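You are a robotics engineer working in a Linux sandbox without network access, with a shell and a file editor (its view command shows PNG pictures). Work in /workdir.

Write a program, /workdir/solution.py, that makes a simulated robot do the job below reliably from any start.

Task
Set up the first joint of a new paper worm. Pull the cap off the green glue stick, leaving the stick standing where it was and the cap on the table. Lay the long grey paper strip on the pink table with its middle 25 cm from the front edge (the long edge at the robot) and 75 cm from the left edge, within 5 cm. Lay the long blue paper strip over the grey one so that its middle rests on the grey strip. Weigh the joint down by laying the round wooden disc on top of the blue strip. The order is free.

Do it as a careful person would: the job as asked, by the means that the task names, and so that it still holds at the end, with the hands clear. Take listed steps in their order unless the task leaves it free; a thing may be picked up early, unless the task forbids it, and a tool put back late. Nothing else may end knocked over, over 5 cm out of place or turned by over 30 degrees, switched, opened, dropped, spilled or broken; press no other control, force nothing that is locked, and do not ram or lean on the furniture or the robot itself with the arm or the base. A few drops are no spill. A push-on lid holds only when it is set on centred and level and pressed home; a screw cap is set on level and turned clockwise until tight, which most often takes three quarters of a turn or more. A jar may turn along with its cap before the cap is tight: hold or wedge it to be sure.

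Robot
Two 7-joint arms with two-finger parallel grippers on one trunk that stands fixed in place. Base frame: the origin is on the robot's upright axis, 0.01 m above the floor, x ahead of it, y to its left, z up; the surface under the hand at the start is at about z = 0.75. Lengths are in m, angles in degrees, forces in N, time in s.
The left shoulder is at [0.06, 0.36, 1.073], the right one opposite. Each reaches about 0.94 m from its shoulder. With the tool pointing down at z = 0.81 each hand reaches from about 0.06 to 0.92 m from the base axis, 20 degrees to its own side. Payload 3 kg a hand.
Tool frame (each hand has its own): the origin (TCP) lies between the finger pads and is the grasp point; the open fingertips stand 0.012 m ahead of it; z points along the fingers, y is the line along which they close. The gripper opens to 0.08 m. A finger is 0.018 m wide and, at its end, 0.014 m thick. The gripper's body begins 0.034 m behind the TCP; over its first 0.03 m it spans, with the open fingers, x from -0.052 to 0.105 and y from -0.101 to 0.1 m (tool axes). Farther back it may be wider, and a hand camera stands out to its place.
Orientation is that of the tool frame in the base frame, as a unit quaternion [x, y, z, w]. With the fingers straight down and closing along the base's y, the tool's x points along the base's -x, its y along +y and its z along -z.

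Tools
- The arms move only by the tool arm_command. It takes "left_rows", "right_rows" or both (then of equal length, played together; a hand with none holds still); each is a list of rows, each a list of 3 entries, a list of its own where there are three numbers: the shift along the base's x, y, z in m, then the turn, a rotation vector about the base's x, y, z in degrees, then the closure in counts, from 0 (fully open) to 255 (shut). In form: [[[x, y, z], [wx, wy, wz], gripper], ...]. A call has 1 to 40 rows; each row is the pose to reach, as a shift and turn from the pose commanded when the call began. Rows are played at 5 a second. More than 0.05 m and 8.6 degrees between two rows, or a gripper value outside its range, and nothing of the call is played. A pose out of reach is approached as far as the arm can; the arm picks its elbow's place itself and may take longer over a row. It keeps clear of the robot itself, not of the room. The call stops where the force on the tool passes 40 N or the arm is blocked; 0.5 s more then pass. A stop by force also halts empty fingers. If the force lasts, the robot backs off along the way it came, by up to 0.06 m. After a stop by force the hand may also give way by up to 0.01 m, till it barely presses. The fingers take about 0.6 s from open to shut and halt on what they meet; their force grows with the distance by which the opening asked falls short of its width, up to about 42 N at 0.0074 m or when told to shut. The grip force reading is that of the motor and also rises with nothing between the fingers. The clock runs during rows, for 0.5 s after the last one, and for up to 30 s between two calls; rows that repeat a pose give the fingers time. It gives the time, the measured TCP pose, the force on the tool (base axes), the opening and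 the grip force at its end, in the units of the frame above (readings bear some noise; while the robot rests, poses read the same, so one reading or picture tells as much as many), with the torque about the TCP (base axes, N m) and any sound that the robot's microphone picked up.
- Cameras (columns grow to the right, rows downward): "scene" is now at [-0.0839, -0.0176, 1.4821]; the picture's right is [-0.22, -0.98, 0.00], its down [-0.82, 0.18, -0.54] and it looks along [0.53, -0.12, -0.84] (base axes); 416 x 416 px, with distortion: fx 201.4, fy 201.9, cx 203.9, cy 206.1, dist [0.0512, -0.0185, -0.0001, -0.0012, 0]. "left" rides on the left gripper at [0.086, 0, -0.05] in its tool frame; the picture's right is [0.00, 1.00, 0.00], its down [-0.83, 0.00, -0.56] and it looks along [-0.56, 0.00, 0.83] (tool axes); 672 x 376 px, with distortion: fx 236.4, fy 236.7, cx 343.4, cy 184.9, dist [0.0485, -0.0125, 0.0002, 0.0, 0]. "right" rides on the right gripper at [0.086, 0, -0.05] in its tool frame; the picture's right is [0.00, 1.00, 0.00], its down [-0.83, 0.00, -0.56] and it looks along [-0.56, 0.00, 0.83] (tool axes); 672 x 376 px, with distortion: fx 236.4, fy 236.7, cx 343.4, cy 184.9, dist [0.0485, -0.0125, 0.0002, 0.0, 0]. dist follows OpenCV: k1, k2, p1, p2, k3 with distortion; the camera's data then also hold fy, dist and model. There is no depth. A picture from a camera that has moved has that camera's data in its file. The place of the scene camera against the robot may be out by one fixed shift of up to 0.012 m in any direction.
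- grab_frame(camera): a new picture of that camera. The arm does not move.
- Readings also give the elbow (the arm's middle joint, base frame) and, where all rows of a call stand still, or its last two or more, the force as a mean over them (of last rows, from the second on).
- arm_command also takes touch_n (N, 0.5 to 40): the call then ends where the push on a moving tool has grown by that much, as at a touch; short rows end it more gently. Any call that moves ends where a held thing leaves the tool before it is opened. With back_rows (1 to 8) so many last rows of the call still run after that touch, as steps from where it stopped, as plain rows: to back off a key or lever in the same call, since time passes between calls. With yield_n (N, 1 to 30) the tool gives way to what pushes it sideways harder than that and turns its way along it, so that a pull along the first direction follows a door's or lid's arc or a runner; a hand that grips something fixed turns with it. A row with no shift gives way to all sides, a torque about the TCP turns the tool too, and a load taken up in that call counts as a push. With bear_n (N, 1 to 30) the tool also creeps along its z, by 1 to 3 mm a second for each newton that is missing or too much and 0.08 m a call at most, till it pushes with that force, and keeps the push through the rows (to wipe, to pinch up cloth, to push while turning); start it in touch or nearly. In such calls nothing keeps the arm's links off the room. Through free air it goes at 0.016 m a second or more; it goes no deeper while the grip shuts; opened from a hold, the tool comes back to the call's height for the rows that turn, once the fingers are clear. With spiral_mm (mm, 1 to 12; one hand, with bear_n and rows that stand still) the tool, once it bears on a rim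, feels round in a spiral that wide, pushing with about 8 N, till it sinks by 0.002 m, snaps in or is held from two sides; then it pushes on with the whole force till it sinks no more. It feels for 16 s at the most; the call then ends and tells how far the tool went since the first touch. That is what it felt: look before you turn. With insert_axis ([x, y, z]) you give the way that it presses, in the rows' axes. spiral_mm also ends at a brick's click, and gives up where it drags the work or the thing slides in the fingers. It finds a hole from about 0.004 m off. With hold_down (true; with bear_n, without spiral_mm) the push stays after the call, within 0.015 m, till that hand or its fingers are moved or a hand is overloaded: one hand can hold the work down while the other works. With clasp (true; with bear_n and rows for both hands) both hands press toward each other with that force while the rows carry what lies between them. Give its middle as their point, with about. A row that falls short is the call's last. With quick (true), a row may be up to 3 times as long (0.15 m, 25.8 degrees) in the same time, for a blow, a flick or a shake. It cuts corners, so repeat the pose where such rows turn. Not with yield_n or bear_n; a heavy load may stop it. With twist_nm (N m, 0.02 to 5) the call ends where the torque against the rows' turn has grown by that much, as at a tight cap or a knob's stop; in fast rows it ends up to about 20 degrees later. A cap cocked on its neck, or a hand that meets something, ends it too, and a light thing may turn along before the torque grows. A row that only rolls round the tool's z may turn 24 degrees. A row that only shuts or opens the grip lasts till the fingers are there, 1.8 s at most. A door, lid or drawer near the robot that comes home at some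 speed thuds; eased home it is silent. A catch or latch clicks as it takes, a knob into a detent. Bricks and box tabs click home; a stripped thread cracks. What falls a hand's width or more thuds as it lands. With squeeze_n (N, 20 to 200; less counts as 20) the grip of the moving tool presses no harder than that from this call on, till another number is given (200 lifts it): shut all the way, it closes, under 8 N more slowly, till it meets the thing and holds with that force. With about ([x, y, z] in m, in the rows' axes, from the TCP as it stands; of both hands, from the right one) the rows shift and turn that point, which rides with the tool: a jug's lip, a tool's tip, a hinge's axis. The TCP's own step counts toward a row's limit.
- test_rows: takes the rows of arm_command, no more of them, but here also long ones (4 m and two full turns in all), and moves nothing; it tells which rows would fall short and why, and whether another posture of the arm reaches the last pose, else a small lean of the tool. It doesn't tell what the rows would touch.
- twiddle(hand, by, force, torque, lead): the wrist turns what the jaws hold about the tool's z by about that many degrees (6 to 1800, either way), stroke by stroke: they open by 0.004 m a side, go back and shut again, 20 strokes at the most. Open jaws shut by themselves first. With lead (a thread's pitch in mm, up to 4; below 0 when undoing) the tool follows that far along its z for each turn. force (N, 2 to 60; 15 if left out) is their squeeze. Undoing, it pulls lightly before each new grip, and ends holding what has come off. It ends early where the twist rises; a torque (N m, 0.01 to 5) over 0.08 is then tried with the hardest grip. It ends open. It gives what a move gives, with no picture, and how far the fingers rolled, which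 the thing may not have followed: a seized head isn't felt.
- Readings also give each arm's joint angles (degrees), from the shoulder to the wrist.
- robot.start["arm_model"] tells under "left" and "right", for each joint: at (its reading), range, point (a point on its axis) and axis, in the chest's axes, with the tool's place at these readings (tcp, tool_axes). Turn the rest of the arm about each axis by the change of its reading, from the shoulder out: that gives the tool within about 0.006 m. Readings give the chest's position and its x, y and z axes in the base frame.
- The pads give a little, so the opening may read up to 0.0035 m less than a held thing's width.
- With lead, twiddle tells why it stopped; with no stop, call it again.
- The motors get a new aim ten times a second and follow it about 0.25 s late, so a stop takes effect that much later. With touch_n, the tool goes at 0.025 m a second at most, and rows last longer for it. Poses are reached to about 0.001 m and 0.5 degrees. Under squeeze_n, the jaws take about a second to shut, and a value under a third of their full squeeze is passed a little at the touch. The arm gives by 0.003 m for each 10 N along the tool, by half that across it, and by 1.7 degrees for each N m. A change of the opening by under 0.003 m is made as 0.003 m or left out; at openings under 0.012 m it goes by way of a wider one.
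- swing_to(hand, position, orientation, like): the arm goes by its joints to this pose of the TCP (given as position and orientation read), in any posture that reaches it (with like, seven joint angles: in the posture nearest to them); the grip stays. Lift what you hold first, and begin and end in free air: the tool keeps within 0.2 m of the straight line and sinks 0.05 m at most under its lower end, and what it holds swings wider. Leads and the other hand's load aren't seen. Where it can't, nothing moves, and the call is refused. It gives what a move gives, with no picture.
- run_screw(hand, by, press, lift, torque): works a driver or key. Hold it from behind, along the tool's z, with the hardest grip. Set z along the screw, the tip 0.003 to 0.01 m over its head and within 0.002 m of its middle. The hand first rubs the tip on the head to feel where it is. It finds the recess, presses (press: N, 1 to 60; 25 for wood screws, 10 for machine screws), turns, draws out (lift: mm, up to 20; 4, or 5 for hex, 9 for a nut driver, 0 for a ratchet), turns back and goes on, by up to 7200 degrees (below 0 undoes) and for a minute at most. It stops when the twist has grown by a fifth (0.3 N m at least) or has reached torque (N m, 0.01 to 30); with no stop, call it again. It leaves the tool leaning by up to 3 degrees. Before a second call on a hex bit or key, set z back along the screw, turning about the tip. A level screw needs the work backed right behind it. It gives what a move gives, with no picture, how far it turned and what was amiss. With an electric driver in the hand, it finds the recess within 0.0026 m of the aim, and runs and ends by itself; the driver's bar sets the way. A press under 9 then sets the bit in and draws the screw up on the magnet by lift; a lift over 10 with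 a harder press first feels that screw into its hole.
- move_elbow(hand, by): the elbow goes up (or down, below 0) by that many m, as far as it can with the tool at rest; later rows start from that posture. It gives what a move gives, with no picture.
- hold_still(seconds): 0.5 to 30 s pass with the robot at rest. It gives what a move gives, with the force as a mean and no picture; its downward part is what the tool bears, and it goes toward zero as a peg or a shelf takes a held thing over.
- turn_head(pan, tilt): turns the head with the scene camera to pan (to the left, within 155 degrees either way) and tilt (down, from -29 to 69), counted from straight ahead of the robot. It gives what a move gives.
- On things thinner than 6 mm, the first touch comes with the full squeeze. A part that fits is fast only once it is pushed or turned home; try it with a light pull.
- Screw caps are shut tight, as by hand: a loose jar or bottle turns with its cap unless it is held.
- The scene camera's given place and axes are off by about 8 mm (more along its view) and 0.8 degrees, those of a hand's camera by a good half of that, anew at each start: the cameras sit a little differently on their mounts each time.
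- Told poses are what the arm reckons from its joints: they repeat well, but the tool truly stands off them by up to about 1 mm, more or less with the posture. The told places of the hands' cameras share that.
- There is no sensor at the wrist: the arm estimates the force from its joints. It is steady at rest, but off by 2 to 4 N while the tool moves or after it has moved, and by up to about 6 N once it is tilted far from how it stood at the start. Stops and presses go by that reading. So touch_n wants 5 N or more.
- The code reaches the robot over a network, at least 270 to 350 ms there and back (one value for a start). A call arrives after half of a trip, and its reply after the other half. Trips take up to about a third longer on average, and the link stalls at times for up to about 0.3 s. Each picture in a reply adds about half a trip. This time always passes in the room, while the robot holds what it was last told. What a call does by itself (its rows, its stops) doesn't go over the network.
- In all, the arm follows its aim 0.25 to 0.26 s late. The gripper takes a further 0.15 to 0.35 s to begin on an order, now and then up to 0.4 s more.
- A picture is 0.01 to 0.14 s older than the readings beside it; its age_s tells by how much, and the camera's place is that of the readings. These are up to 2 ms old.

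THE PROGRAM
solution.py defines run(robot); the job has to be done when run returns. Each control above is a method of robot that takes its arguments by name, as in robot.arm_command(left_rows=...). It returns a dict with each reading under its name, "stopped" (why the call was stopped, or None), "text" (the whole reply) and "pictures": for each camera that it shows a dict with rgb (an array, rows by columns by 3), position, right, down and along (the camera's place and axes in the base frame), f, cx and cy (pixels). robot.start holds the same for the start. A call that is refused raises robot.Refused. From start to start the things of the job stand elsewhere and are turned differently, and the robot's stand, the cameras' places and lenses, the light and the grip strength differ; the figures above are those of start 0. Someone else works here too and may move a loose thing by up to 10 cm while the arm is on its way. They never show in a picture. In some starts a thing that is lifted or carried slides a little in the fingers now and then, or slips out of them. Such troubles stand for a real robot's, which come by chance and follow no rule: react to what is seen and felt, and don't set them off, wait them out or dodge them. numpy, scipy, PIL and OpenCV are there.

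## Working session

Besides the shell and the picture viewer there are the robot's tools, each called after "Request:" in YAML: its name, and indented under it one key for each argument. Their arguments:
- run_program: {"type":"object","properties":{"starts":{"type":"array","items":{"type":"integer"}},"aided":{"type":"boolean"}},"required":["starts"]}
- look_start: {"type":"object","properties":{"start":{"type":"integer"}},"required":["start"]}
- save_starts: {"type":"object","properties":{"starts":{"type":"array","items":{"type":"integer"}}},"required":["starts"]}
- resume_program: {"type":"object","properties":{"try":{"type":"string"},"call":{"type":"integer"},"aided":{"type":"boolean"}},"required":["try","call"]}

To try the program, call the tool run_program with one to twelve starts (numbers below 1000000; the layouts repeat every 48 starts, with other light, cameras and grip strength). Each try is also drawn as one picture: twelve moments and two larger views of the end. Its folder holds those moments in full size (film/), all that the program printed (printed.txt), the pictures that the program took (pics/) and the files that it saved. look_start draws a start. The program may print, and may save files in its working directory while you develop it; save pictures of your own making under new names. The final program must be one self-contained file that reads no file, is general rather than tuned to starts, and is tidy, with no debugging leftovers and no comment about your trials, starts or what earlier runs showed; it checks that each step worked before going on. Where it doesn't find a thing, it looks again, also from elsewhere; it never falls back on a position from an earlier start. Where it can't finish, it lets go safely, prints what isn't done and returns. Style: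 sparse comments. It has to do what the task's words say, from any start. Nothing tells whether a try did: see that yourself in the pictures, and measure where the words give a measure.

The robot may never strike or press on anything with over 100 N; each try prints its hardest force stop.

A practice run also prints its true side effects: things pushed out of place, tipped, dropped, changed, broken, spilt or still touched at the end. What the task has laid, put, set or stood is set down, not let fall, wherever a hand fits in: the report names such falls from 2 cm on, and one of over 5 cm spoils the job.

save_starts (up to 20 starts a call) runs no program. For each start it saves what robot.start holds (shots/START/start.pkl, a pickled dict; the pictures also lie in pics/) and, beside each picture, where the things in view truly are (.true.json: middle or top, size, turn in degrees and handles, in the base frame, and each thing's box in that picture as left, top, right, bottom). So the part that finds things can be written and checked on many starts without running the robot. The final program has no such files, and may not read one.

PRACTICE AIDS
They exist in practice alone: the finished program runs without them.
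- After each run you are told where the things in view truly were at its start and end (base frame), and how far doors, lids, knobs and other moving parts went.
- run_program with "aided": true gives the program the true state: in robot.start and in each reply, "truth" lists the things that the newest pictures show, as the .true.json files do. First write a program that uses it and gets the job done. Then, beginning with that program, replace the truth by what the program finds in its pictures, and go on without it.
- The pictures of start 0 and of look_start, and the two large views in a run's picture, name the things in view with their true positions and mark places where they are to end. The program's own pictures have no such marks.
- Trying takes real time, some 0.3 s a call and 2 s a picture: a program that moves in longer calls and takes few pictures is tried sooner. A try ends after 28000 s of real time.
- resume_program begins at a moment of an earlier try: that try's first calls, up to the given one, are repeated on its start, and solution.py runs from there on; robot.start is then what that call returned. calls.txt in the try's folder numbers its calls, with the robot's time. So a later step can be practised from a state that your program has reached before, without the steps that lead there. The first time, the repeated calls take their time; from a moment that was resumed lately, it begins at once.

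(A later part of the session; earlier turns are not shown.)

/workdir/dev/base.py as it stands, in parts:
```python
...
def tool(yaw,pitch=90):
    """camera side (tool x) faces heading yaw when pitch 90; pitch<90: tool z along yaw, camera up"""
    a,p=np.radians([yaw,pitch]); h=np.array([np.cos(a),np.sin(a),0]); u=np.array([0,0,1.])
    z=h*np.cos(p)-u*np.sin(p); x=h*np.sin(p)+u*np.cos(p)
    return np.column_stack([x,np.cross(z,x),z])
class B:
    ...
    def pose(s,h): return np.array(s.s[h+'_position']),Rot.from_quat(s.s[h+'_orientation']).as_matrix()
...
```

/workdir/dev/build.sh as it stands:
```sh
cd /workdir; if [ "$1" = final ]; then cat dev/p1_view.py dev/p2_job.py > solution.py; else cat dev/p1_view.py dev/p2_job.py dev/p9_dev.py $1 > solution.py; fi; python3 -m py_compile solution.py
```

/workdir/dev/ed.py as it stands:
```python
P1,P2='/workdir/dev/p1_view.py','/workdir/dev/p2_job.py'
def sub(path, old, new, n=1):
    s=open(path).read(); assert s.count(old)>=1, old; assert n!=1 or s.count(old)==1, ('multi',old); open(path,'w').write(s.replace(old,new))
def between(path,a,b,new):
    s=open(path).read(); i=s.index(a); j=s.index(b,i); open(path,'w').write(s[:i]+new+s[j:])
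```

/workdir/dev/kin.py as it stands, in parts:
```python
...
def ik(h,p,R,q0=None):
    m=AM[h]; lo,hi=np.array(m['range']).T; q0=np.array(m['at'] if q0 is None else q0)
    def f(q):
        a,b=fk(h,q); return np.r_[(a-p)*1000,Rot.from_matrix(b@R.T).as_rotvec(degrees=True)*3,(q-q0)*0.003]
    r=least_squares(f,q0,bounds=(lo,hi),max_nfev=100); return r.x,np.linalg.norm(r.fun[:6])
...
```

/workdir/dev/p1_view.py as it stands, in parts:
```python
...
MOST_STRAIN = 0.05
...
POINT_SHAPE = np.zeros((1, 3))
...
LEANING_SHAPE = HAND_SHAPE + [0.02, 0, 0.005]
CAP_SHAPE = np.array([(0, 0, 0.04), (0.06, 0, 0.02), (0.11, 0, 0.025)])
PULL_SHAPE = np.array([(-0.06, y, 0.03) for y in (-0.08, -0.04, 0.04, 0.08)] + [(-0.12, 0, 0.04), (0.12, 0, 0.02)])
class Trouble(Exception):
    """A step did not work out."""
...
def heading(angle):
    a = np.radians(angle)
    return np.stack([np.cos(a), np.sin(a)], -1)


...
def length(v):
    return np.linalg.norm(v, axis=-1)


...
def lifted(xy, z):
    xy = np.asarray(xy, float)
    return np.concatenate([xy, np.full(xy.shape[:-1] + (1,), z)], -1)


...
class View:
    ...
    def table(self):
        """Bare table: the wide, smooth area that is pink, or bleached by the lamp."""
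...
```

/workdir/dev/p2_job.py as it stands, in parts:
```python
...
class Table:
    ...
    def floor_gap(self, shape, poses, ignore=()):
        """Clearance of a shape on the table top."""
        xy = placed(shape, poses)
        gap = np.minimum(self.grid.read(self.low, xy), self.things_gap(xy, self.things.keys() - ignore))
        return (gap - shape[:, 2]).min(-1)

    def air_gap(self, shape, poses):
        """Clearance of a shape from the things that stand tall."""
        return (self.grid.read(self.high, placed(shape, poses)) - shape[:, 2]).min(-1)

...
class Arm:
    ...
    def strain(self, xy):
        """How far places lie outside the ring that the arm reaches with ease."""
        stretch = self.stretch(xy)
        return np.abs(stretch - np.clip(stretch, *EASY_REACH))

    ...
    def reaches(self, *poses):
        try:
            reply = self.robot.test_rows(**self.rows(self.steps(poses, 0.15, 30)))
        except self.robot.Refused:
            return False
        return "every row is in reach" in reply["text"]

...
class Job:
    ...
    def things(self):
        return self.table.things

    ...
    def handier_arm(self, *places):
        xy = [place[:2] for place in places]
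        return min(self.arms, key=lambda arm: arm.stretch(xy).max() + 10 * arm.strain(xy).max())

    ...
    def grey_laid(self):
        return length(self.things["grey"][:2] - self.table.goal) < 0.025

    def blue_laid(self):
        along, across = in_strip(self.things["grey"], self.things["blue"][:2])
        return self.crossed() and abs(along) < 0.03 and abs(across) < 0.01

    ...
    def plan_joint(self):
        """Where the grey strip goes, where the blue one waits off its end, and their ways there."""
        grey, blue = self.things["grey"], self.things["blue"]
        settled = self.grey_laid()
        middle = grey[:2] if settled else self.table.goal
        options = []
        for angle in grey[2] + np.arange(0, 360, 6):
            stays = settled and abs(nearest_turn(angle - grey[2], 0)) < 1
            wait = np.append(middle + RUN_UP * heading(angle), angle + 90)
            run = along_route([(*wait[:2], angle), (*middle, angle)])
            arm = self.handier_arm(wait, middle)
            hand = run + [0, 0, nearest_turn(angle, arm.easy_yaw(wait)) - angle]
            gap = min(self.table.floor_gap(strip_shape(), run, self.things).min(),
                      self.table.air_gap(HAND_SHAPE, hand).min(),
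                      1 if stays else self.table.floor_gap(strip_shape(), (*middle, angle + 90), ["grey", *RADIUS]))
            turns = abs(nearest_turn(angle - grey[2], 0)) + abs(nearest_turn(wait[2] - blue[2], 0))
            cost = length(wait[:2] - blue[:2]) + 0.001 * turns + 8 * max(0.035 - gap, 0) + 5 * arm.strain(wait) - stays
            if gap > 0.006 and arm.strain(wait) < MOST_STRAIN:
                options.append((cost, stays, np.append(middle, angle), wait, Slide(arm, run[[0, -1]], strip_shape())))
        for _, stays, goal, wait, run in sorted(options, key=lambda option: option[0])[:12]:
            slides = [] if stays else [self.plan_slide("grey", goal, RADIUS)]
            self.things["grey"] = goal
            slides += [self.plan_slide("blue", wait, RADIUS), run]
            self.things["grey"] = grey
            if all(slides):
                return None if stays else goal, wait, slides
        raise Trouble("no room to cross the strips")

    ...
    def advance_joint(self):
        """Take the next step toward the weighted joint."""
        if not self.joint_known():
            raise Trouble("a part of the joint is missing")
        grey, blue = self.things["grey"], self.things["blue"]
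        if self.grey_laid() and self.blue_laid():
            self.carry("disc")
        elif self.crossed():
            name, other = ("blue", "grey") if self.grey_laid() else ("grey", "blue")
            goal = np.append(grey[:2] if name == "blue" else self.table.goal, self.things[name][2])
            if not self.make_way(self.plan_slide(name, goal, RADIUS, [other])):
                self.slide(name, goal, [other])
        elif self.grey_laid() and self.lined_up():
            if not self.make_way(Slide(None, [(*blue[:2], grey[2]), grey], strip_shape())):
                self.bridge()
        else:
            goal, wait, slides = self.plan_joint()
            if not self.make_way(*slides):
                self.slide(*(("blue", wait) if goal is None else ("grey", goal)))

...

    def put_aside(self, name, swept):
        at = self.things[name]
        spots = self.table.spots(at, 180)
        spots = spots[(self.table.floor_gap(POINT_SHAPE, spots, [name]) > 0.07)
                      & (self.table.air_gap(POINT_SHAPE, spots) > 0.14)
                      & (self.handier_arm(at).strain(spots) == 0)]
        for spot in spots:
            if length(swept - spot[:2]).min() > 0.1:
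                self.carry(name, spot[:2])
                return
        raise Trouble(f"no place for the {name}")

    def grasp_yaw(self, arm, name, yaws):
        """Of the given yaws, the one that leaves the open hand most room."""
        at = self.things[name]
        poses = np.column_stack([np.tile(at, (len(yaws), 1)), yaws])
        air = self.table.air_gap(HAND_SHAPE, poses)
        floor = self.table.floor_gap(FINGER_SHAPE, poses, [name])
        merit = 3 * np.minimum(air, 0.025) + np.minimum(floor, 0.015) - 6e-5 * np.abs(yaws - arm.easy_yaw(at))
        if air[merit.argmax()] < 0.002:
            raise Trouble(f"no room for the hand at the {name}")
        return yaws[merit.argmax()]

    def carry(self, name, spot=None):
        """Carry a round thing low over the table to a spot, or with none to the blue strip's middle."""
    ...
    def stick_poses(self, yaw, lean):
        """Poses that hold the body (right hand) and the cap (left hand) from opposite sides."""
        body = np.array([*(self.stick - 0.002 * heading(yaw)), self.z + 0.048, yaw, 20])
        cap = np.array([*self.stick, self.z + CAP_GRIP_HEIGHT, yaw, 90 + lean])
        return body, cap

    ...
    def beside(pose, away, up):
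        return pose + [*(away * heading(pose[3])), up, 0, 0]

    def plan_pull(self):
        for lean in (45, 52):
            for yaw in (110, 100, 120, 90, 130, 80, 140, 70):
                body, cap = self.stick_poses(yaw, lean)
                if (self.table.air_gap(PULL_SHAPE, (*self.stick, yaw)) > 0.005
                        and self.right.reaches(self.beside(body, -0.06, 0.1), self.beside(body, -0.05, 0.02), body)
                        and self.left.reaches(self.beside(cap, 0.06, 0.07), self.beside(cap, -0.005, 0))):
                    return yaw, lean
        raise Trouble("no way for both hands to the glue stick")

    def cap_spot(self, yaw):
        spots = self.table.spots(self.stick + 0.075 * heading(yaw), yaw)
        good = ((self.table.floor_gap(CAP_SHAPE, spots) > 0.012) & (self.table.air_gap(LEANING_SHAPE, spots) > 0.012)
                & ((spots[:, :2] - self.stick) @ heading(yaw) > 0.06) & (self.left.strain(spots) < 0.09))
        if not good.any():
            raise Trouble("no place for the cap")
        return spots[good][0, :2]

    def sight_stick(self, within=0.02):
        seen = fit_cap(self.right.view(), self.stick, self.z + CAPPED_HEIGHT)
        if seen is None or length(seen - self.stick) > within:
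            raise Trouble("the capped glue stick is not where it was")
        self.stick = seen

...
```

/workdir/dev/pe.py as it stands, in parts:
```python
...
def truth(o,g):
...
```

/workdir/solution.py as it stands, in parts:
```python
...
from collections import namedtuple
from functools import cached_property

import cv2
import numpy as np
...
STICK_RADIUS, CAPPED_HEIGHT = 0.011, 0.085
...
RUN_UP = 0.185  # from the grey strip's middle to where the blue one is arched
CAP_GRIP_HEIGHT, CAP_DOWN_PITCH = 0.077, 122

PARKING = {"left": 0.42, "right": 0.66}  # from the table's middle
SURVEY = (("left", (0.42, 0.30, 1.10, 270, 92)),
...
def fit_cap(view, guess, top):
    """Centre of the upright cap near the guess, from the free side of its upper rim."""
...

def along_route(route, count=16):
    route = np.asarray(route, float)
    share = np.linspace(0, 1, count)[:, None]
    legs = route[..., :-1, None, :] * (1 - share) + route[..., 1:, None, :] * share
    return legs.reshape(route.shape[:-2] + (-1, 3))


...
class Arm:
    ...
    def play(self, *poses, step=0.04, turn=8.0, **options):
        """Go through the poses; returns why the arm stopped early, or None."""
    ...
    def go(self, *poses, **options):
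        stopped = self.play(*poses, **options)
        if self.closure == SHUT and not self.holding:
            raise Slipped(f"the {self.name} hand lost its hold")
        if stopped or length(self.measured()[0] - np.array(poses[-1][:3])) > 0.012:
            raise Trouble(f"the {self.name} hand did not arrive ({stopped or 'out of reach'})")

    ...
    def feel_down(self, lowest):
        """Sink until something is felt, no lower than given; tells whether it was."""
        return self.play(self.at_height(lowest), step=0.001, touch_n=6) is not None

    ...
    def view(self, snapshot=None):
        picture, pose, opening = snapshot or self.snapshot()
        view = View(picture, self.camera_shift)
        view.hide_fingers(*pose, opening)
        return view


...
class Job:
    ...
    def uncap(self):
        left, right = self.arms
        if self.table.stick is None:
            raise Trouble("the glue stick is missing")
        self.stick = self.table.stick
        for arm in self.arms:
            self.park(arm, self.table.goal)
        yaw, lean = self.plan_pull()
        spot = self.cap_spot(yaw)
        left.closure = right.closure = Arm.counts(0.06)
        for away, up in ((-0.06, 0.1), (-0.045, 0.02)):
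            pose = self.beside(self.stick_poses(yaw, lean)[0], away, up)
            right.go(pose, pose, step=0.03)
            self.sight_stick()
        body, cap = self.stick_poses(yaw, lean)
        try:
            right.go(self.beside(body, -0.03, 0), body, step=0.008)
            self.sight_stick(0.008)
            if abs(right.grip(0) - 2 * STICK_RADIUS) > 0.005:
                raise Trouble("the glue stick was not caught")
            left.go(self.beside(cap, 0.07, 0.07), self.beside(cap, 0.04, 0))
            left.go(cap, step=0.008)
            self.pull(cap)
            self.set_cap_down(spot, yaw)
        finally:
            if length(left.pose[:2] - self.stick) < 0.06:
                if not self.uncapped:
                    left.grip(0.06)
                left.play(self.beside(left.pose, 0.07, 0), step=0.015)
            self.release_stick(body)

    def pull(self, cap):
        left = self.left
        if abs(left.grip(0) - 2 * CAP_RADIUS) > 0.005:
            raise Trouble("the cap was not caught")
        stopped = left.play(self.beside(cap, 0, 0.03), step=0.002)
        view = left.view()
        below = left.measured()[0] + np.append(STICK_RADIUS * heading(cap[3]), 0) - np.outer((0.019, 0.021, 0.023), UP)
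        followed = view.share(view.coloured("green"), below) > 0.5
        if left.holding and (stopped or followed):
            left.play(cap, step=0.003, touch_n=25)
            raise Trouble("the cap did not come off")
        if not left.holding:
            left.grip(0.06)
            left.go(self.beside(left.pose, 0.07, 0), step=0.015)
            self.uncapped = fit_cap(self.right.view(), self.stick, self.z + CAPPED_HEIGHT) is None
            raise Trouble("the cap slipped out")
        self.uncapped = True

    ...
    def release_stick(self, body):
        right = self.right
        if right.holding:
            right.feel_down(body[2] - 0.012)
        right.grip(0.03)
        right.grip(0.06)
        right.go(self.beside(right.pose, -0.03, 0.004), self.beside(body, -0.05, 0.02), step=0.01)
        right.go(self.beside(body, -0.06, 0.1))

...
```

```bash
cd /workdir && grep -n -B6 -A8 ">>" runs/019_start58/log.txt | cut -c1-170 | head -120
```

```text
37-32 70.2 make_way/put_aside/carry/pick/go r [0.5697, -0.1597, 0.7648] [-1.3, 0.5, 0.2] 0.08  
38-33 72.9 make_way/put_aside/carry/pick/grip r [0.5697, -0.1598, 0.7647] [-1.2, 0.5, 0.3] 0.058  
39-34 74.4 make_way/put_aside/carry/go r [0.57, -0.1597, 0.7773] [-0.5, 0.0, -0.6] 0.058  
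40-      TRUE wooden disc [0.569, -0.16, 0.767] 0
41-35 76.9 make_way/put_aside/carry/go r [0.5305, -0.2058, 0.778] [-0.1, -0.1, 0.1] 0.0198 stopped in row 6 (right hand): the held thing left the tool; the comma 
42-      TRUE wooden disc [0.539, -0.195, 0.754] 0
43:  >> the disc slipped out
44-36 78.4 make_way/put_aside/carry/rise r [0.5304, -0.2055, 0.7894] [-1.0, 0.6, -1.0] 0.0  
45-37 80.0 make_way/put_aside/carry/rise/go r [0.5303, -0.2061, 0.8912] [-1.2, -1.0, -0.3] 0.08  
46-38 None make_way/put_aside/carry/look/view/snapshot r None None None  
47-39 84.5 slide/hover/park/go r [0.3297, -0.5854, 1.0317] [-2.0, -0.5, -1.0] 0.08  
48-40 88.2 slide/hover/go l [0.7739, 0.2175, 0.8912] [-0.5, 0.0, 0.7] 0.08  
49-41 None slide/look/view/snapshot l None None None  
50-42 91.0 slide/press/go l [0.7763, 0.2197, 0.777] [0.2, -0.8, 0.4] 0.08  
51-43 None slide/press/view/snapshot l None None None  
--
95-80 None bridge/look/view/snapshot r None None None  
96-81 169.8 carry/hover/go r [0.5388, -0.195, 0.8913] [-1.5, 0.4, -0.3] 0.08  
97-82 None carry/look/view/snapshot r None None None  
98-83 172.6 carry/pick/go r [0.5392, -0.195, 0.7775] [-0.9, -0.6, 0.4] 0.08  
99-      TRUE wooden disc [0.457, -0.228, 0.754] 0
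100-84 None carry/pick/view/snapshot r None None None  
101:  >> trouble: the disc is not between the fingers
102-85 174.4 let_go/rise r [0.5392, -0.1954, 0.7892] [-0.8, 0.6, -0.1] 0.08  
103-86 176.0 let_go/rise/go r [0.5398, -0.1954, 0.8915] [-1.7, 0.9, -1.0] 0.08  
104-87 179.5 survey/tour l [0.4195, 0.3006, 1.1002] [-0.1, -0.8, -0.6] 0.08  
105-88 None survey/tour/snapshot l None None None  
106-89 182.5 survey/tour r [0.5797, -0.3405, 1.07] [-1.1, -0.4, -0.9] 0.08  
107-90 None survey/tour/snapshot r None None None  
108-91 185.5 survey/tour r [0.379, -0.1797, 1.0999] [-0.3, 0.1, 0.5] 0.08  
109-92 None survey/tour/snapshot r None None None  
--
123-106 214.5 carry/pick/go r [0.4578, -0.2277, 0.7653] [-0.7, 0.5, -0.4] 0.08  
124-107 217.4 carry/pick/grip r [0.4578, -0.2278, 0.7653] [-0.7, 0.7, -0.4] 0.0577  
125-108 218.8 carry/go r [0.4576, -0.2281, 0.7777] [-2.0, 0.1, 0.1] 0.0577  
126-      TRUE wooden disc [0.457, -0.228, 0.766] 0
127-109 221.5 carry/go r [0.4996, -0.1079, 0.7781] [-0.8, 0.1, 0.1] 0.0273 stopped in row 8 (right hand): the held thing left the tool; the comma 
128-      TRUE wooden disc [0.489, -0.131, 0.754] 0
129:  >> the disc slipped out
130-110 223.0 carry/rise r [0.4994, -0.1077, 0.7904] [-1.2, -1.3, -1.4] 0.0  
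131-111 224.8 carry/rise/go r [0.4995, -0.1078, 0.8919] [-1.0, 0.5, -0.2] 0.08  
132-112 None carry/look/view/snapshot r None None None  
133-113 229.8 carry/hover/park/go r [0.3301, -0.5849, 1.0314] [-2.3, 0.3, -1.1] 0.08  
134-114 234.1 carry/hover/go l [0.4891, -0.1306, 0.8914] [-0.2, -0.4, 0.5] 0.08  
135-115 None carry/look/view/snapshot l None None None  
136-116 236.8 carry/pick/go l [0.4888, -0.1309, 0.7778] [0.8, -1.5, 0.5] 0.08  
137-117 None carry/pick/view/snapshot l None None None  
--
140-120 242.7 carry/pick/go l [0.4896, -0.1308, 0.7651] [0.0, 0.3, 0.3] 0.08  
141-121 245.5 carry/pick/grip l [0.4896, -0.1307, 0.765] [0.0, 0.3, 0.3] 0.058  
142-122 247.0 carry/go l [0.4889, -0.1313, 0.7777] [1.3, -0.4, -1.1] 0.058  
143-      TRUE wooden disc [0.488, -0.131, 0.767] 0
144-123 249.8 carry/go l [0.5507, 0.0429, 0.7779] [0.0, -1.4, -0.4] 0.049 stopped in row 11 (left hand): the held thing left the tool; the comma 
145-      TRUE wooden disc [0.541, 0.015, 0.754] 0
146:  >> the disc slipped out
147-124 251.2 carry/rise l [0.5509, 0.0424, 0.7897] [1.6, -0.1, -0.8] 0.0  
148-125 253.0 carry/rise/go l [0.5506, 0.0434, 0.8914] [0.2, -0.5, -0.8] 0.0797  
149-126 None carry/look/view/snapshot l None None None  
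150-127 255.6 carry/hover/go l [0.5414, 0.0144, 0.892] [0.4, -0.1, -0.9] 0.0797  
151-128 None carry/look/view/snapshot l None None None  
152-129 258.3 carry/pick/go l [0.5415, 0.0149, 0.7773] [-0.1, 0.0, 0.4] 0.0797  
153-130 None carry/pick/view/snapshot l None None None  
154-131 259.9 carry/pick/go l [0.5414, 0.0136, 0.7727] [0.9, 0.2, 0.8] 0.0797  
--
157-134 267.1 carry/pick/grip l [0.541, 0.0138, 0.7652] [0.5, 0.2, 0.3] 0.058  
158-135 268.6 carry/go l [0.5407, 0.0139, 0.7773] [0.4, -1.0, -0.8] 0.058  
159-      TRUE wooden disc [0.541, 0.015, 0.766] 0
160-136 271.0 carry/go l [0.5613, 0.0692, 0.7771] [0.1, 0.0, -1.0] 0.0502 stopped in row 9 (left hand): the held thing left the tool; the comman 
161-      TRUE grey [0.567, 0.071, 0.752] 0.753
162-      TRUE wooden disc [0.567, 0.05, 0.755] 1
163:  >> the disc slipped out
164-137 272.5 carry/rise l [0.5607, 0.0688, 0.7896] [1.1, -0.9, -0.9] 0.0  
165-138 274.3 carry/rise/go l [0.5611, 0.0689, 0.8916] [-1.3, -1.2, 0.0] 0.0797  
166-139 None carry/look/view/snapshot l None None None  
167-140 277.0 carry/hover/go l [0.5679, 0.05, 0.8913] [0.1, 0.9, -0.3] 0.0797  
168-141 None carry/look/view/snapshot l None None None  
169-142 279.7 carry/pick/go l [0.5676, 0.05, 0.7773] [-0.8, -0.4, -0.4] 0.0797  
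170-143 None carry/pick/view/snapshot l None None None  
171-144 281.3 carry/pick/go l [0.5685, 0.0499, 0.7729] [0.1, -0.8, 0.3] 0.0797  
--
226-190 372.9 survey/tour r [0.5795, -0.4205, 1.0497] [0.3, 1.0, -1.1] 0.08  
227-191 None survey/tour/snapshot r None None None  
228-192 377.7 survey/tour l [0.4994, 0.0591, 1.0994] [0.4, -1.1, 0.6] 0.08  
229-193 None survey/tour/snapshot l None None None  
230-194 380.3 survey/tour l [0.5192, 0.1696, 1.0998] [-0.2, -0.7, -0.3] 0.08  
231-195 None survey/tour/snapshot l None None None  
232:  >> done
```

```bash
cd /workdir && cat > /tmp/reach2.py <<'E'
import sys; sys.path.insert(0,'/workdir/dev')
from kin import *
sh=(0.06,0.36)
for brg in (-35,-47):
  for lean in (45,52,60):
    out=[]
    for yaw in (100,110,120,130,140):
        q=None;best=None
        for r in np.arange(0.7,1.2,0.01):
            p=np.array([sh[0]+r*np.cos(np.radians(brg)),sh[1]+r*np.sin(np.radians(brg)),0.828])
            q,e=ik('left',p,tool(yaw,90+lean),q)
            if e>1: break
            best=round(float(r),3)
        out.append(best)
    print(brg,lean,out)
q=None
for r in np.arange(0.7,1.2,0.01):
    p=np.array([sh[0]+r*np.cos(np.radians(-42)),sh[1]+r*np.sin(np.radians(-42)),0.77])
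    q,e=ik('left',p,tool(110,122),q)
    if e>1: break
    best=round(float(r),3)
print('cap down',best)
for s in range(32):
    g=[t for t in truth(s) if t['name']=='glue cap']
    if g: print(s,round(float(np.hypot(g[0]['centre'][0]-.06,g[0]['centre'][1]-.36)),3),end='; ')
E
python3 /tmp/reach2.py
```

```text
-35 45 [0.88, 0.89, 0.9, 0.9, 0.91]
-35 52 [0.89, 0.9, 0.9, 0.91, None]
-35 60 [0.89, 0.9, 0.91, None, None]
-47 45 [0.89, 0.9, 0.9, 0.91, 0.91]
-47 52 [0.9, 0.91, 0.91, None, 0.91]
-47 60 [0.9, 0.91, None, None, None]
cap down 0.87
0 0.85; 1 0.874; 2 0.831; 3 0.833; 4 0.855; 5 0.839; 6 0.825; 7 0.773; 8 0.83; 9 0.833; 10 0.89; 11 0.837; 12 0.845; 13 0.839; 14 0.841; 15 0.829; 16 0.88; 17 0.83; 18 0.864; 19 0.826; 20 0.832; 21 0.862; 22 0.871; 23 0.81; 24 0.831; 25 0.875; 26 0.864; 27 0.837; 28 0.901; 29 0.818; 30 0.867; 31 0.834; 
```

```bash
cd /workdir && python3 - <<'E'
import sys; sys.path.insert(0,'dev')
from ed import *
sub(P2,'''            cost = length(wait[:2] - blue[:2]) + 0.001 * turns + 8 * max(0.035 - gap, 0) + 5 * arm.strain(wait) - stays
            if gap > 0.006 and arm.strain(wait) < MOST_STRAIN:''','''            strain = arm.strain(run).max()
            cost = length(wait[:2] - blue[:2]) + 0.001 * turns + 8 * max(0.035 - gap, 0) + 5 * strain - stays
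            if gap > 0.006 and strain < MOST_STRAIN:''')
sub(P2,'''        if self.grey_laid() and self.blue_laid():
            self.carry("disc")
''','''        if self.grey_laid() and self.blue_laid():
            self.weigh_down()
''')
between(P2,'    def put_aside(','    def grasp_yaw(','''    def weigh_down(self):
        """Bring the disc to the joint; if neither arm reaches both, by way of a place between them."""
        disc, joint = self.things["disc"], self.things["blue"][:2]
        if self.handier_arm(disc, joint).strain([disc, joint]).max() < MOST_STRAIN:
            self.carry("disc")
        else:
            self.put_aside("disc", joint[None], self.arms)

    def put_aside(self, name, keep_off, arms=()):
        """Move a round thing to the nearest roomy place that the given arms reach too."""
        at = self.things[name]
        spots = self.table.spots(at, 180)
        good = (self.table.floor_gap(POINT_SHAPE, spots, [name]) > 0.07) & (self.table.air_gap(POINT_SHAPE, spots) > 0.14)
        for arm in (self.handier_arm(at), *arms):
            good &= arm.strain(spots) == 0
        for spot in spots[good]:
            if length(keep_off - spot[:2]).min() > 0.1:
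                self.carry(name, spot[:2])
                return
        raise Trouble(f"no place for the {name}")

''')
between(P2,'    def plan_pull(','    def sight_stick(','''    def plan_pull(self):
        """The hands' yaw, the left one's lean, and how far the stick must slide to come within its reach."""
        for shift, lean, yaw in product((0, 0.03, 0.06), (45, 52), (110, 100, 120, 90, 130, 80, 140, 70)):
            body, cap = self.stick_poses(yaw, lean)
            way = lifted(self.stick + np.outer((0, shift), heading(yaw)), yaw)
            if (self.table.air_gap(PULL_SHAPE, way, self.stick).min() > 0.005
                    and self.table.floor_gap(POINT_SHAPE, way[1]) >= shift / 2
                    and self.right.reaches(self.beside(body, -0.06, 0.1), self.beside(body, -0.05, 0.02),
                                           self.beside(body, shift, 0))
                    and self.left.reaches(self.beside(cap, shift + 0.06, 0.07), self.beside(cap, shift - 0.005, 0))):
                return yaw, lean, shift
        raise Trouble("no way for both hands to the glue stick")

    def cap_spot(self, stick, yaw):
        spots = self.table.spots(stick + 0.075 * heading(yaw), yaw)
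        good = ((self.table.floor_gap(CAP_SHAPE, spots) > 0.012) & (self.table.air_gap(LEANING_SHAPE, spots) > 0.012)
                & ((spots[:, :2] - stick) @ heading(yaw) > 0.06) & (self.left.strain(spots) < 0.09))
        if not good.any():
            raise Trouble("no place for the cap")
        return spots[good][0, :2]

''')
E
grep -n "PULL_SHAPE" dev/*.py
```

```text
dev/final_a.py:55:PULL_SHAPE = np.array([(-0.06, y, 0.03) for y in (-0.08, -0.04, 0.04, 0.08)] + [(-0.12, 0, 0.04), (0.12, 0, 0.02)])
dev/final_a.py:1100:                if (self.table.air_gap(PULL_SHAPE, (*self.stick, yaw)) > 0.005
dev/p1_view.py:56:PULL_SHAPE = np.array([(-0.06, y, 0.03) for y in (-0.08, -0.04, 0.04, 0.08)] + [(-0.12, 0, 0.04), (0.12, 0, 0.02)])
dev/p2_job.py:687:            if (self.table.air_gap(PULL_SHAPE, way, self.stick).min() > 0.005
```

```bash
cd /workdir && python3 - <<'E'
import sys; sys.path.insert(0,'dev')
from ed import *
sub(P1,'from functools import cached_property\n','from functools import cached_property\nfrom itertools import product\n')
sub(P1,'CAP_GRIP_HEIGHT, CAP_DOWN_PITCH = 0.077, 122\n','CAP_GRIP_HEIGHT, CAP_DOWN_PITCH = 0.077, 122\nSTICK_SHIFT = 0.04  # a stick beyond the left arm\'s reach is slid toward it, and back afterwards\n')
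sub(P2,'''def along_route(''','''def pull_shape(shift):
    """Both hands at the stick while it slides so far, less what passes over its own place."""
    shape = np.vstack([PULL_SHAPE, PULL_SHAPE + [shift, 0, 0]])
    return shape[length(shape[:, :2]) - shape[:, 2] > 0.035]


def along_route(''')
between(P2,'    def plan_pull(','    def cap_spot(','''    def plan_pull(self):
        """The hands' yaw, the left one's lean and the stick's shift."""
        for shift, lean, yaw in product((0, STICK_SHIFT), (45, 52), (110, 100, 120, 90, 130, 80, 140, 70)):
            body, cap = self.stick_poses(yaw, lean)
            if shift and self.table.floor_gap(POINT_SHAPE, (*self.beside(cap, shift + 0.01, 0)[:2], yaw)) < 0.02:
                continue
            if (self.table.air_gap(pull_shape(shift), (*self.stick, yaw)) > 0.005
                    and self.right.reaches(self.beside(body, -0.06, 0.1), self.beside(body, -0.05, 0.02),
                                           self.beside(body, shift, 0))
                    and self.left.reaches(self.beside(cap, shift + 0.06, 0.07), self.beside(cap, shift - 0.005, 0))):
                return yaw, lean, shift
        raise Trouble("no way for both hands to the glue stick")

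''')
sub(P2,'''        yaw, lean = self.plan_pull()
        spot = self.cap_spot(yaw)
''','''        yaw, lean, shift = self.plan_pull()
        spot = self.cap_spot(self.stick + shift * heading(yaw), yaw)
''')
sub(P2,'''        body, cap = self.stick_poses(yaw, lean)
        try:
''','''        body, cap = self.stick_poses(yaw, lean)
        cap = self.beside(cap, shift, 0)
        try:
''')
sub(P2,'''                raise Trouble("the glue stick was not caught")
''','''                raise Trouble("the glue stick was not caught")
            if shift:
                right.go(self.beside(body, shift, 0), step=0.004)
''')
sub(P2,'if length(left.pose[:2] - self.stick) < 0.06:','if length(left.pose[:2] - cap[:2]) < 0.06:')
sub(P2,'''self.uncapped = fit_cap(self.right.view(), self.stick, self.z + CAPPED_HEIGHT) is None''','''self.uncapped = fit_cap(self.right.view(), cap[:2], self.z + CAPPED_HEIGHT) is None''')
sub(P2,'''        if right.holding:
            right.feel_down(body[2] - 0.012)
''','''        if right.holding:
            if length(right.pose[:2] - body[:2]) > 0.003:
                right.play(body, step=0.004)
            right.feel_down(body[2] - 0.012)
''')
sub(P2,'''        good = (self.table.floor_gap(POINT_SHAPE, spots, [name]) > 0.07) & (self.table.air_gap(POINT_SHAPE, spots) > 0.14)
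''','''        good = self.table.floor_gap(POINT_SHAPE, spots, [name]) > 0.07
        good &= self.table.air_gap(POINT_SHAPE, spots) > 0.14
''')
E
cat > dev/x_shift.py <<'E'
_product = product
def product(a, *r): return _product(a[1:], *r)
E
sh dev/build.sh dev/x_shift.py; tail -3 solution.py
```

```text
    finally: pickle.dump((robot.start, spy.calls), open('calls.pkl', 'wb'))
_product = product
def product(a, *r): return _product(a[1:], *r)
```

Request:
run_program:
  starts: [32,128,76,18]
  aided: true

```text
start 32: the program ran to its end; ended at 379 s after 194 calls; force stops 0; side effects: none; picture: runs/020_start32/film.png
truly, at the start (base frame, m): glue stick middle [0.768, -0.131, 0.794], turned -95.0 degrees; paper strip middle [0.908, 0.31, 0.752], its own corners [[1.05, 0.267, 0.753], [0.777, 0.382, 0.756], [0.767, 0.354, 0.755], [1.039, 0.239, 0.752]], 100% lying open; pink craft table top [0.828, 0.185, 0.751], turned -95.0 degrees; paper strip middle [0.831, 0.038, 0.752], its own corners [[0.934, 0.147, 0.752], [0.713, -0.052, 0.752], [0.729, -0.071, 0.752], [0.951, 0.128, 0.752]], 100% lying open; wooden disc middle [0.59, -0.244, 0.754], turned -25.0 degrees; paper slip middle [0.674, -0.323, 0.752], its own corners [[0.639, -0.27, 0.752], [0.636, -0.375, 0.752], [0.71, -0.376, 0.752], [0.713, -0.271, 0.752]], 100% lying open; paper circle middle [0.696, -0.204, 0.752], its own corners [[0.678, -0.184, 0.752], [0.675, -0.222, 0.752], [0.713, -0.225, 0.752], [0.716, -0.187, 0.752]], 100% lying open; glue cap middle [0.768, -0.131, 0.825], turned -95.0 degrees; mixing dish middle [0.809, -0.336, 0.762], turned -95.0 degrees; glue stick knob middle [0.768, -0.131, 0.757], turned to -0.0 degrees (shut 0.0, open 360.0); paint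 brush middle [0.883, -0.246, 0.755], turned -1.0 degrees; paint brush middle [0.892, -0.209, 0.755], turned -13.0 degrees; googly eye middle [0.933, -0.365, 0.757], turned 45.0 degrees; googly eye middle [0.933, -0.404, 0.757], turned 115.0 degrees; small tray middle [0.945, -0.379, 0.758], turned -95.0 degrees
truly, at the end (base frame, m): glue stick middle [0.768, -0.131, 0.794], turned -95.0 degrees; paper strip middle [0.628, 0.222, 0.752], its own corners [[0.726, 0.11, 0.752], [0.556, 0.352, 0.754], [0.532, 0.334, 0.754], [0.702, 0.093, 0.752]], 100% lying open; pink craft table top [0.828, 0.185, 0.751], turned -95.0 degrees; paper strip middle [0.631, 0.221, 0.752], its own corners [[0.743, 0.32, 0.752], [0.504, 0.143, 0.752], [0.519, 0.121, 0.752], [0.758, 0.3, 0.752]], 100% lying open; wooden disc middle [0.626, 0.222, 0.755], turned -30.0 degrees; paper slip middle [0.674, -0.323, 0.752], its own corners [[0.639, -0.27, 0.752], [0.636, -0.375, 0.752], [0.71, -0.376, 0.752], [0.713, -0.271, 0.752]], 100% lying open; mixing dish middle [0.809, -0.336, 0.762], turned -95.0 degrees; paper circle middle [0.696, -0.204, 0.752], its own corners [[0.678, -0.184, 0.752], [0.675, -0.222, 0.752], [0.713, -0.225, 0.752], [0.716, -0.187, 0.752]], 100% lying open; glue middle [0.768, -0.131, 0.798], slid to 0.0 (shut 0.0, open 0.004)
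truly, parts that move: glue stick knob turns from 0 (shut) to 360 (open) degrees: -0 at the start, -0 to -0 on the way, 0 at the end; peg's sprung half turns from 0 (shut) to 14 (open) degrees: -0 at the start, -0 to -0 on the way, -0 at the end; peg's sprung half turns from 0 (shut) to 14 (open) degrees: -0 at the start, -0 to -0 on the way, -0 at the end; peg's sprung half turns from 0 (shut) to 14 (open) degrees: -0 at the start, -0 to -0 on the way, -0 at the end; stapler head turns from 4 (shut) to 0 (open) degrees: 4 at the start, 4 to 4 on the way, 4 at the end; staple magazine turns from 0 (shut) to 7 (open) degrees: 7 at the start, 7 to 7 on the way, 7 at the end; glue slides from 0 (shut) to 4 (open) mm: 0 at the start, 0 to 0 on the way, 0 at the end
trouble: the disc is not between the fingers
the disc slipped out
done

start 128: the program ran to its end; ended at 337 s after 165 calls; force stops 0; side effects: none; picture: runs/020_start128/film.png
truly, at the start (base frame, m): glue stick middle [0.768, -0.131, 0.8], turned -95.0 degrees; paper strip middle [0.908, 0.31, 0.758], its own corners [[1.05, 0.266, 0.758], [0.777, 0.382, 0.761], [0.767, 0.354, 0.761], [1.039, 0.239, 0.758]], 100% lying open; pink craft table top [0.828, 0.185, 0.757], turned -95.0 degrees; paper strip middle [0.831, 0.038, 0.758], its own corners [[0.934, 0.147, 0.758], [0.713, -0.052, 0.758], [0.729, -0.071, 0.758], [0.951, 0.128, 0.758]], 100% lying open; wooden disc middle [0.59, -0.244, 0.76], turned -26.0 degrees; glue cap middle [0.768, -0.131, 0.831], turned -95.0 degrees; paper circle middle [0.696, -0.205, 0.757], its own corners [[0.678, -0.184, 0.757], [0.675, -0.222, 0.757], [0.713, -0.225, 0.757], [0.716, -0.187, 0.757]], 100% lying open; paper slip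 middle [0.674, -0.323, 0.757], its own corners [[0.639, -0.27, 0.757], [0.636, -0.375, 0.757], [0.71, -0.376, 0.757], [0.713, -0.271, 0.757]], 100% lying open; glue stick knob middle [0.768, -0.131, 0.763], turned to -0.0 degrees (shut 0.0, open 360.0); mixing dish middle [0.809, -0.336, 0.768], turned -95.0 degrees; paint brush middle [0.892, -0.209, 0.761], turned -13.0 degrees; paint brush middle [0.883, -0.246, 0.761], turned -1.0 degrees; jar cap middle [0.909, -0.04, 0.791], turned -95.0 degrees; jar cap middle [0.903, -0.009, 0.791], turned -95.0 degrees; paint jar middle [0.909, -0.04, 0.777], turned -95.0 degrees; paint jar middle [0.903, -0.009, 0.777], turned -95.0 degrees
truly, at the end (base frame, m): glue stick middle [0.768, -0.131, 0.8], turned -96.0 degrees; paper strip middle [0.628, 0.212, 0.758], its own corners [[0.718, 0.094, 0.758], [0.563, 0.346, 0.759], [0.538, 0.33, 0.76], [0.693, 0.078, 0.758]], 100% lying open; pink craft table top [0.828, 0.185, 0.757], turned -95.0 degrees; paper strip middle [0.628, 0.211, 0.758], its own corners [[0.749, 0.299, 0.758], [0.494, 0.144, 0.758], [0.507, 0.122, 0.758], [0.761, 0.278, 0.758]], 100% lying open; wooden disc middle [0.628, 0.212, 0.761], turned -58.0 degrees; paper slip middle [0.674, -0.323, 0.757], its own corners [[0.639, -0.27, 0.757], [0.636, -0.375, 0.757], [0.71, -0.376, 0.757], [0.713, -0.271, 0.757]], 100% lying open; mixing dish middle [0.809, -0.336, 0.768], turned -95.0 degrees; paper circle middle [0.696, -0.205, 0.757], its own corners [[0.678, -0.184, 0.757], [0.675, -0.222, 0.757], [0.713, -0.225, 0.757], [0.716, -0.187, 0.757]], 100% lying open; glue middle [0.768, -0.131, 0.803], slid to 0.0 (shut 0.0, open 0.004); glue cap middle [0.769, 0.014, 0.769], turned -95.0 degrees;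 glue stick knob middle [0.768, -0.131, 0.763], turned to 0.0 degrees (shut 0.0, open 360.0)
truly, parts that move: glue stick knob turns from 0 (shut) to 360 (open) degrees: -0 at the start, -0 to -0 on the way, 0 at the end; peg's sprung half turns from 0 (shut) to 14 (open) degrees: -0 at the start, -0 to -0 on the way, -0 at the end; peg's sprung half turns from 0 (shut) to 14 (open) degrees: -0 at the start, -0 to -0 on the way, -0 at the end; peg's sprung half turns from 0 (shut) to 14 (open) degrees: -0 at the start, -0 to -0 on the way, -0 at the end; stapler head turns from 4 (shut) to 0 (open) degrees: 4 at the start, 4 to 4 on the way, 4 at the end; staple magazine turns from 0 (shut) to 7 (open) degrees: 7 at the start, 7 to 7 on the way, 7 at the end; glue slides from 0 (shut) to 4 (open) mm: 0 at the start, 0 to 0 on the way, 0 at the end
trouble: the disc is not between the fingers
done

start 76: the program ran to its end; ended at 374 s after 181 calls; force stops 0; side effects: none; picture: runs/020_start76/film.png
truly, at the start (base frame, m): glue stick middle [0.653, -0.318, 0.803], turned -96.0 degrees; paper strip middle [0.795, 0.122, 0.761], its own corners [[0.937, 0.078, 0.761], [0.665, 0.194, 0.764], [0.654, 0.166, 0.763], [0.926, 0.051, 0.761]], 100% lying open; pink craft table top [0.715, -0.003, 0.76], turned -96.0 degrees; paper strip middle [0.717, -0.149, 0.76], its own corners [[0.821, -0.041, 0.761], [0.598, -0.239, 0.76], [0.614, -0.258, 0.76], [0.837, -0.06, 0.761]], 100% lying open; wooden disc middle [0.444, -0.035, 0.763], turned 122.0 degrees; glue cap middle [0.653, -0.318, 0.834], turned -96.0 degrees; paper circle middle [0.58, -0.392, 0.76], its own corners [[0.563, -0.371, 0.76], [0.56, -0.409, 0.76], [0.597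, -0.412, 0.76], [0.601, -0.374, 0.76]], 100% lying open; paper slip middle [0.559, -0.51, 0.76], its own corners [[0.523, -0.456, 0.76], [0.52, -0.561, 0.76], [0.594, -0.563, 0.76], [0.597, -0.459, 0.76]], 100% lying open; glue stick knob middle [0.653, -0.318, 0.766], turned to -0.0 degrees (shut 0.0, open 360.0); mixing dish middle [0.693, -0.523, 0.771], turned -96.0 degrees; paint brush middle [0.768, -0.434, 0.763], turned -2.0 degrees; paint brush middle [0.777, -0.397, 0.763], turned -14.0 degrees; jar cap middle [0.794, -0.228, 0.794], turned -96.0 degrees; googly eye middle [0.817, -0.554, 0.765], turned 44.0 degrees; jar cap middle [0.789, -0.197, 0.794], turned -96.0 degrees; paint jar middle [0.794, -0.228, 0.779], turned -96.0 degrees
truly, at the end (base frame, m): glue stick middle [0.654, -0.32, 0.803], turned -93.0 degrees; paper strip middle [0.514, 0.0, 0.76], its own corners [[0.643, -0.074, 0.761], [0.403, 0.099, 0.762], [0.386, 0.074, 0.762], [0.627, -0.098, 0.761]], 100% lying open; pink craft table top [0.715, -0.003, 0.76], turned -96.0 degrees; paper strip middle [0.518, 0.002, 0.76], its own corners [[0.595, 0.13, 0.761], [0.421, -0.111, 0.76], [0.441, -0.127, 0.761], [0.615, 0.115, 0.761]], 100% lying open; wooden disc middle [0.515, -0.001, 0.763], turned 114.0 degrees; glue middle [0.654, -0.32, 0.806], slid to 0.0 (shut 0.0, open 0.004); paper circle middle [0.58, -0.392, 0.76], its own corners [[0.563, -0.371, 0.76], [0.56, -0.409, 0.76], [0.597, -0.412, 0.76], [0.601, -0.374, 0.76]], 100% lying open; paper slip middle [0.559, -0.51, 0.76], its own corners [[0.523, -0.456, 0.76], [0.52, -0.561, 0.76], [0.594, -0.563, 0.76], [0.597, -0.459, 0.76]], 100% lying open; glue stick knob middle [0.654, -0.32, 0.766], turned to 0.0 degrees (shut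 0.0, open 360.0); mixing dish middle [0.693, -0.523, 0.771], turned -96.0 degrees; glue cap middle [0.611, -0.215, 0.771], turned -103.0 degrees; paint brush middle [0.768, -0.434, 0.763], turned -2.0 degrees; paint brush middle [0.777, -0.397, 0.763], turned -14.0 degrees; jar cap middle [0.794, -0.228, 0.794], turned -96.0 degrees; googly eye middle [0.817, -0.554, 0.765], turned 44.0 degrees; paint jar middle [0.794, -0.228, 0.779], turned -96.0 degrees
truly, parts that move: glue stick knob turns from 0 (shut) to 360 (open) degrees: -0 at the start, -0 to -0 on the way, 0 at the end; peg's sprung half turns from 0 (shut) to 14 (open) degrees: -0 at the start, -0 to -0 on the way, -0 at the end; peg's sprung half turns from 0 (shut) to 14 (open) degrees: -0 at the start, -0 to -0 on the way, -0 at the end; peg's sprung half turns from 0 (shut) to 14 (open) degrees: -0 at the start, -0 to -0 on the way, -0 at the end; glue slides from 0 (shut) to 4 (open) mm: 0 at the start, 0 to 0 on the way, 0 at the end
trouble: no way for both hands to the glue stick
trouble: no way for both hands to the glue stick
done

start 18: the program ran to its end; ended at 270 s after 134 calls; force stops 0; side effects: none; picture: runs/020_start18/film.png
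truly, at the start (base frame, m): glue stick middle [0.727, -0.189, 0.793], turned -95.0 degrees; paper strip middle [0.866, 0.253, 0.751], its own corners [[1.008, 0.21, 0.751], [0.735, 0.324, 0.754], [0.724, 0.296, 0.754], [0.997, 0.183, 0.751]], 100% lying open; pink craft table top [0.786, 0.127, 0.75], turned -95.0 degrees; paper strip middle [0.79, -0.019, 0.751], its own corners [[0.893, 0.09, 0.751], [0.672, -0.109, 0.751], [0.688, -0.129, 0.751], [0.909, 0.071, 0.751]], 100% lying open; wooden disc middle [0.566, -0.262, 0.753], turned -172.0 degrees; glue cap middle [0.727, -0.189, 0.824], turned -95.0 degrees; paper circle middle [0.655, -0.262, 0.75], its own corners [[0.638, -0.242, 0.75], [0.635, -0.28, 0.75], [0.672, -0.283, 0.75], [0.676, -0.245, 0.75]], 100% lying open; paper slip middle [0.634, -0.381, 0.75], its own corners [[0.598, -0.328, 0.75], [0.596, -0.433, 0.75], [0.67, -0.434, 0.75], [0.672, -0.329, 0.75]], 100% lying open; glue stick knob middle [0.727, -0.189, 0.756], turned to -0.0 degrees (shut 0.0, open 360.0); mixing dish middle [0.769, -0.393, 0.761], turned -95.0 degrees
truly, at the end (base frame, m): glue stick middle [0.727, -0.189, 0.793], turned -95.0 degrees; paper strip middle [0.585, 0.127, 0.751], its own corners [[0.686, 0.018, 0.751], [0.508, 0.254, 0.753], [0.485, 0.236, 0.753], [0.663, 0.0, 0.751]], 100% lying open; pink craft table top [0.786, 0.127, 0.75], turned -95.0 degrees; paper strip middle [0.588, 0.125, 0.751], its own corners [[0.702, 0.223, 0.751], [0.461, 0.048, 0.751], [0.475, 0.026, 0.751], [0.716, 0.202, 0.751]], 100% lying open; wooden disc middle [0.585, 0.124, 0.754], turned -124.0 degrees; paper slip middle [0.634, -0.381, 0.75], its own corners [[0.598, -0.328, 0.75], [0.596, -0.433, 0.75], [0.67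, -0.434, 0.75], [0.672, -0.329, 0.75]], 100% lying open; paper circle middle [0.655, -0.262, 0.75], its own corners [[0.638, -0.242, 0.75], [0.635, -0.28, 0.75], [0.672, -0.283, 0.75], [0.676, -0.245, 0.75]], 100% lying open; mixing dish middle [0.769, -0.393, 0.761], turned -95.0 degrees; glue middle [0.727, -0.189, 0.797], slid to -0.0 (shut 0.0, open 0.004); glue stick knob middle [0.727, -0.189, 0.756], turned to 0.0 degrees (shut 0.0, open 360.0); paint brush middle [0.843, -0.303, 0.754], turned -1.0 degrees; googly eye middle [0.893, -0.423, 0.756], turned 45.0 degrees; paint brush middle [0.851, -0.266, 0.754], turned -13.0 degrees; googly eye middle [0.893, -0.461, 0.756], turned 115.0 degrees; glue cap middle [0.637, -0.097, 0.762], turned -94.0 degrees; small tray middle [0.905, -0.436, 0.757], turned -95.0 degrees
truly, parts that move: glue stick knob turns from 0 (shut) to 360 (open) degrees: -0 at the start, -0 to -0 on the way, 0 at the end; peg's sprung half turns from 0 (shut) to 14 (open) degrees: -0 at the start, -0 to -0 on the way, -0 at the end; peg's sprung half turns from 0 (shut) to 14 (open) degrees: -0 at the start, -0 to -0 on the way, -0 at the end; peg's sprung half turns from 0 (shut) to 14 (open) degrees: -0 at the start, -0 to -0 on the way, -0 at the end; stapler head turns from 4 (shut) to 0 (open) degrees: 4 at the start, 4 to 4 on the way, 4 at the end; staple magazine turns from 0 (shut) to 7 (open) degrees: 7 at the start, 7 to 7 on the way, 7 at the end; glue slides from 0 (shut) to 4 (open) mm: -0 at the start, -0 to -0 on the way, -0 at the end
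the disc slipped out
done
```

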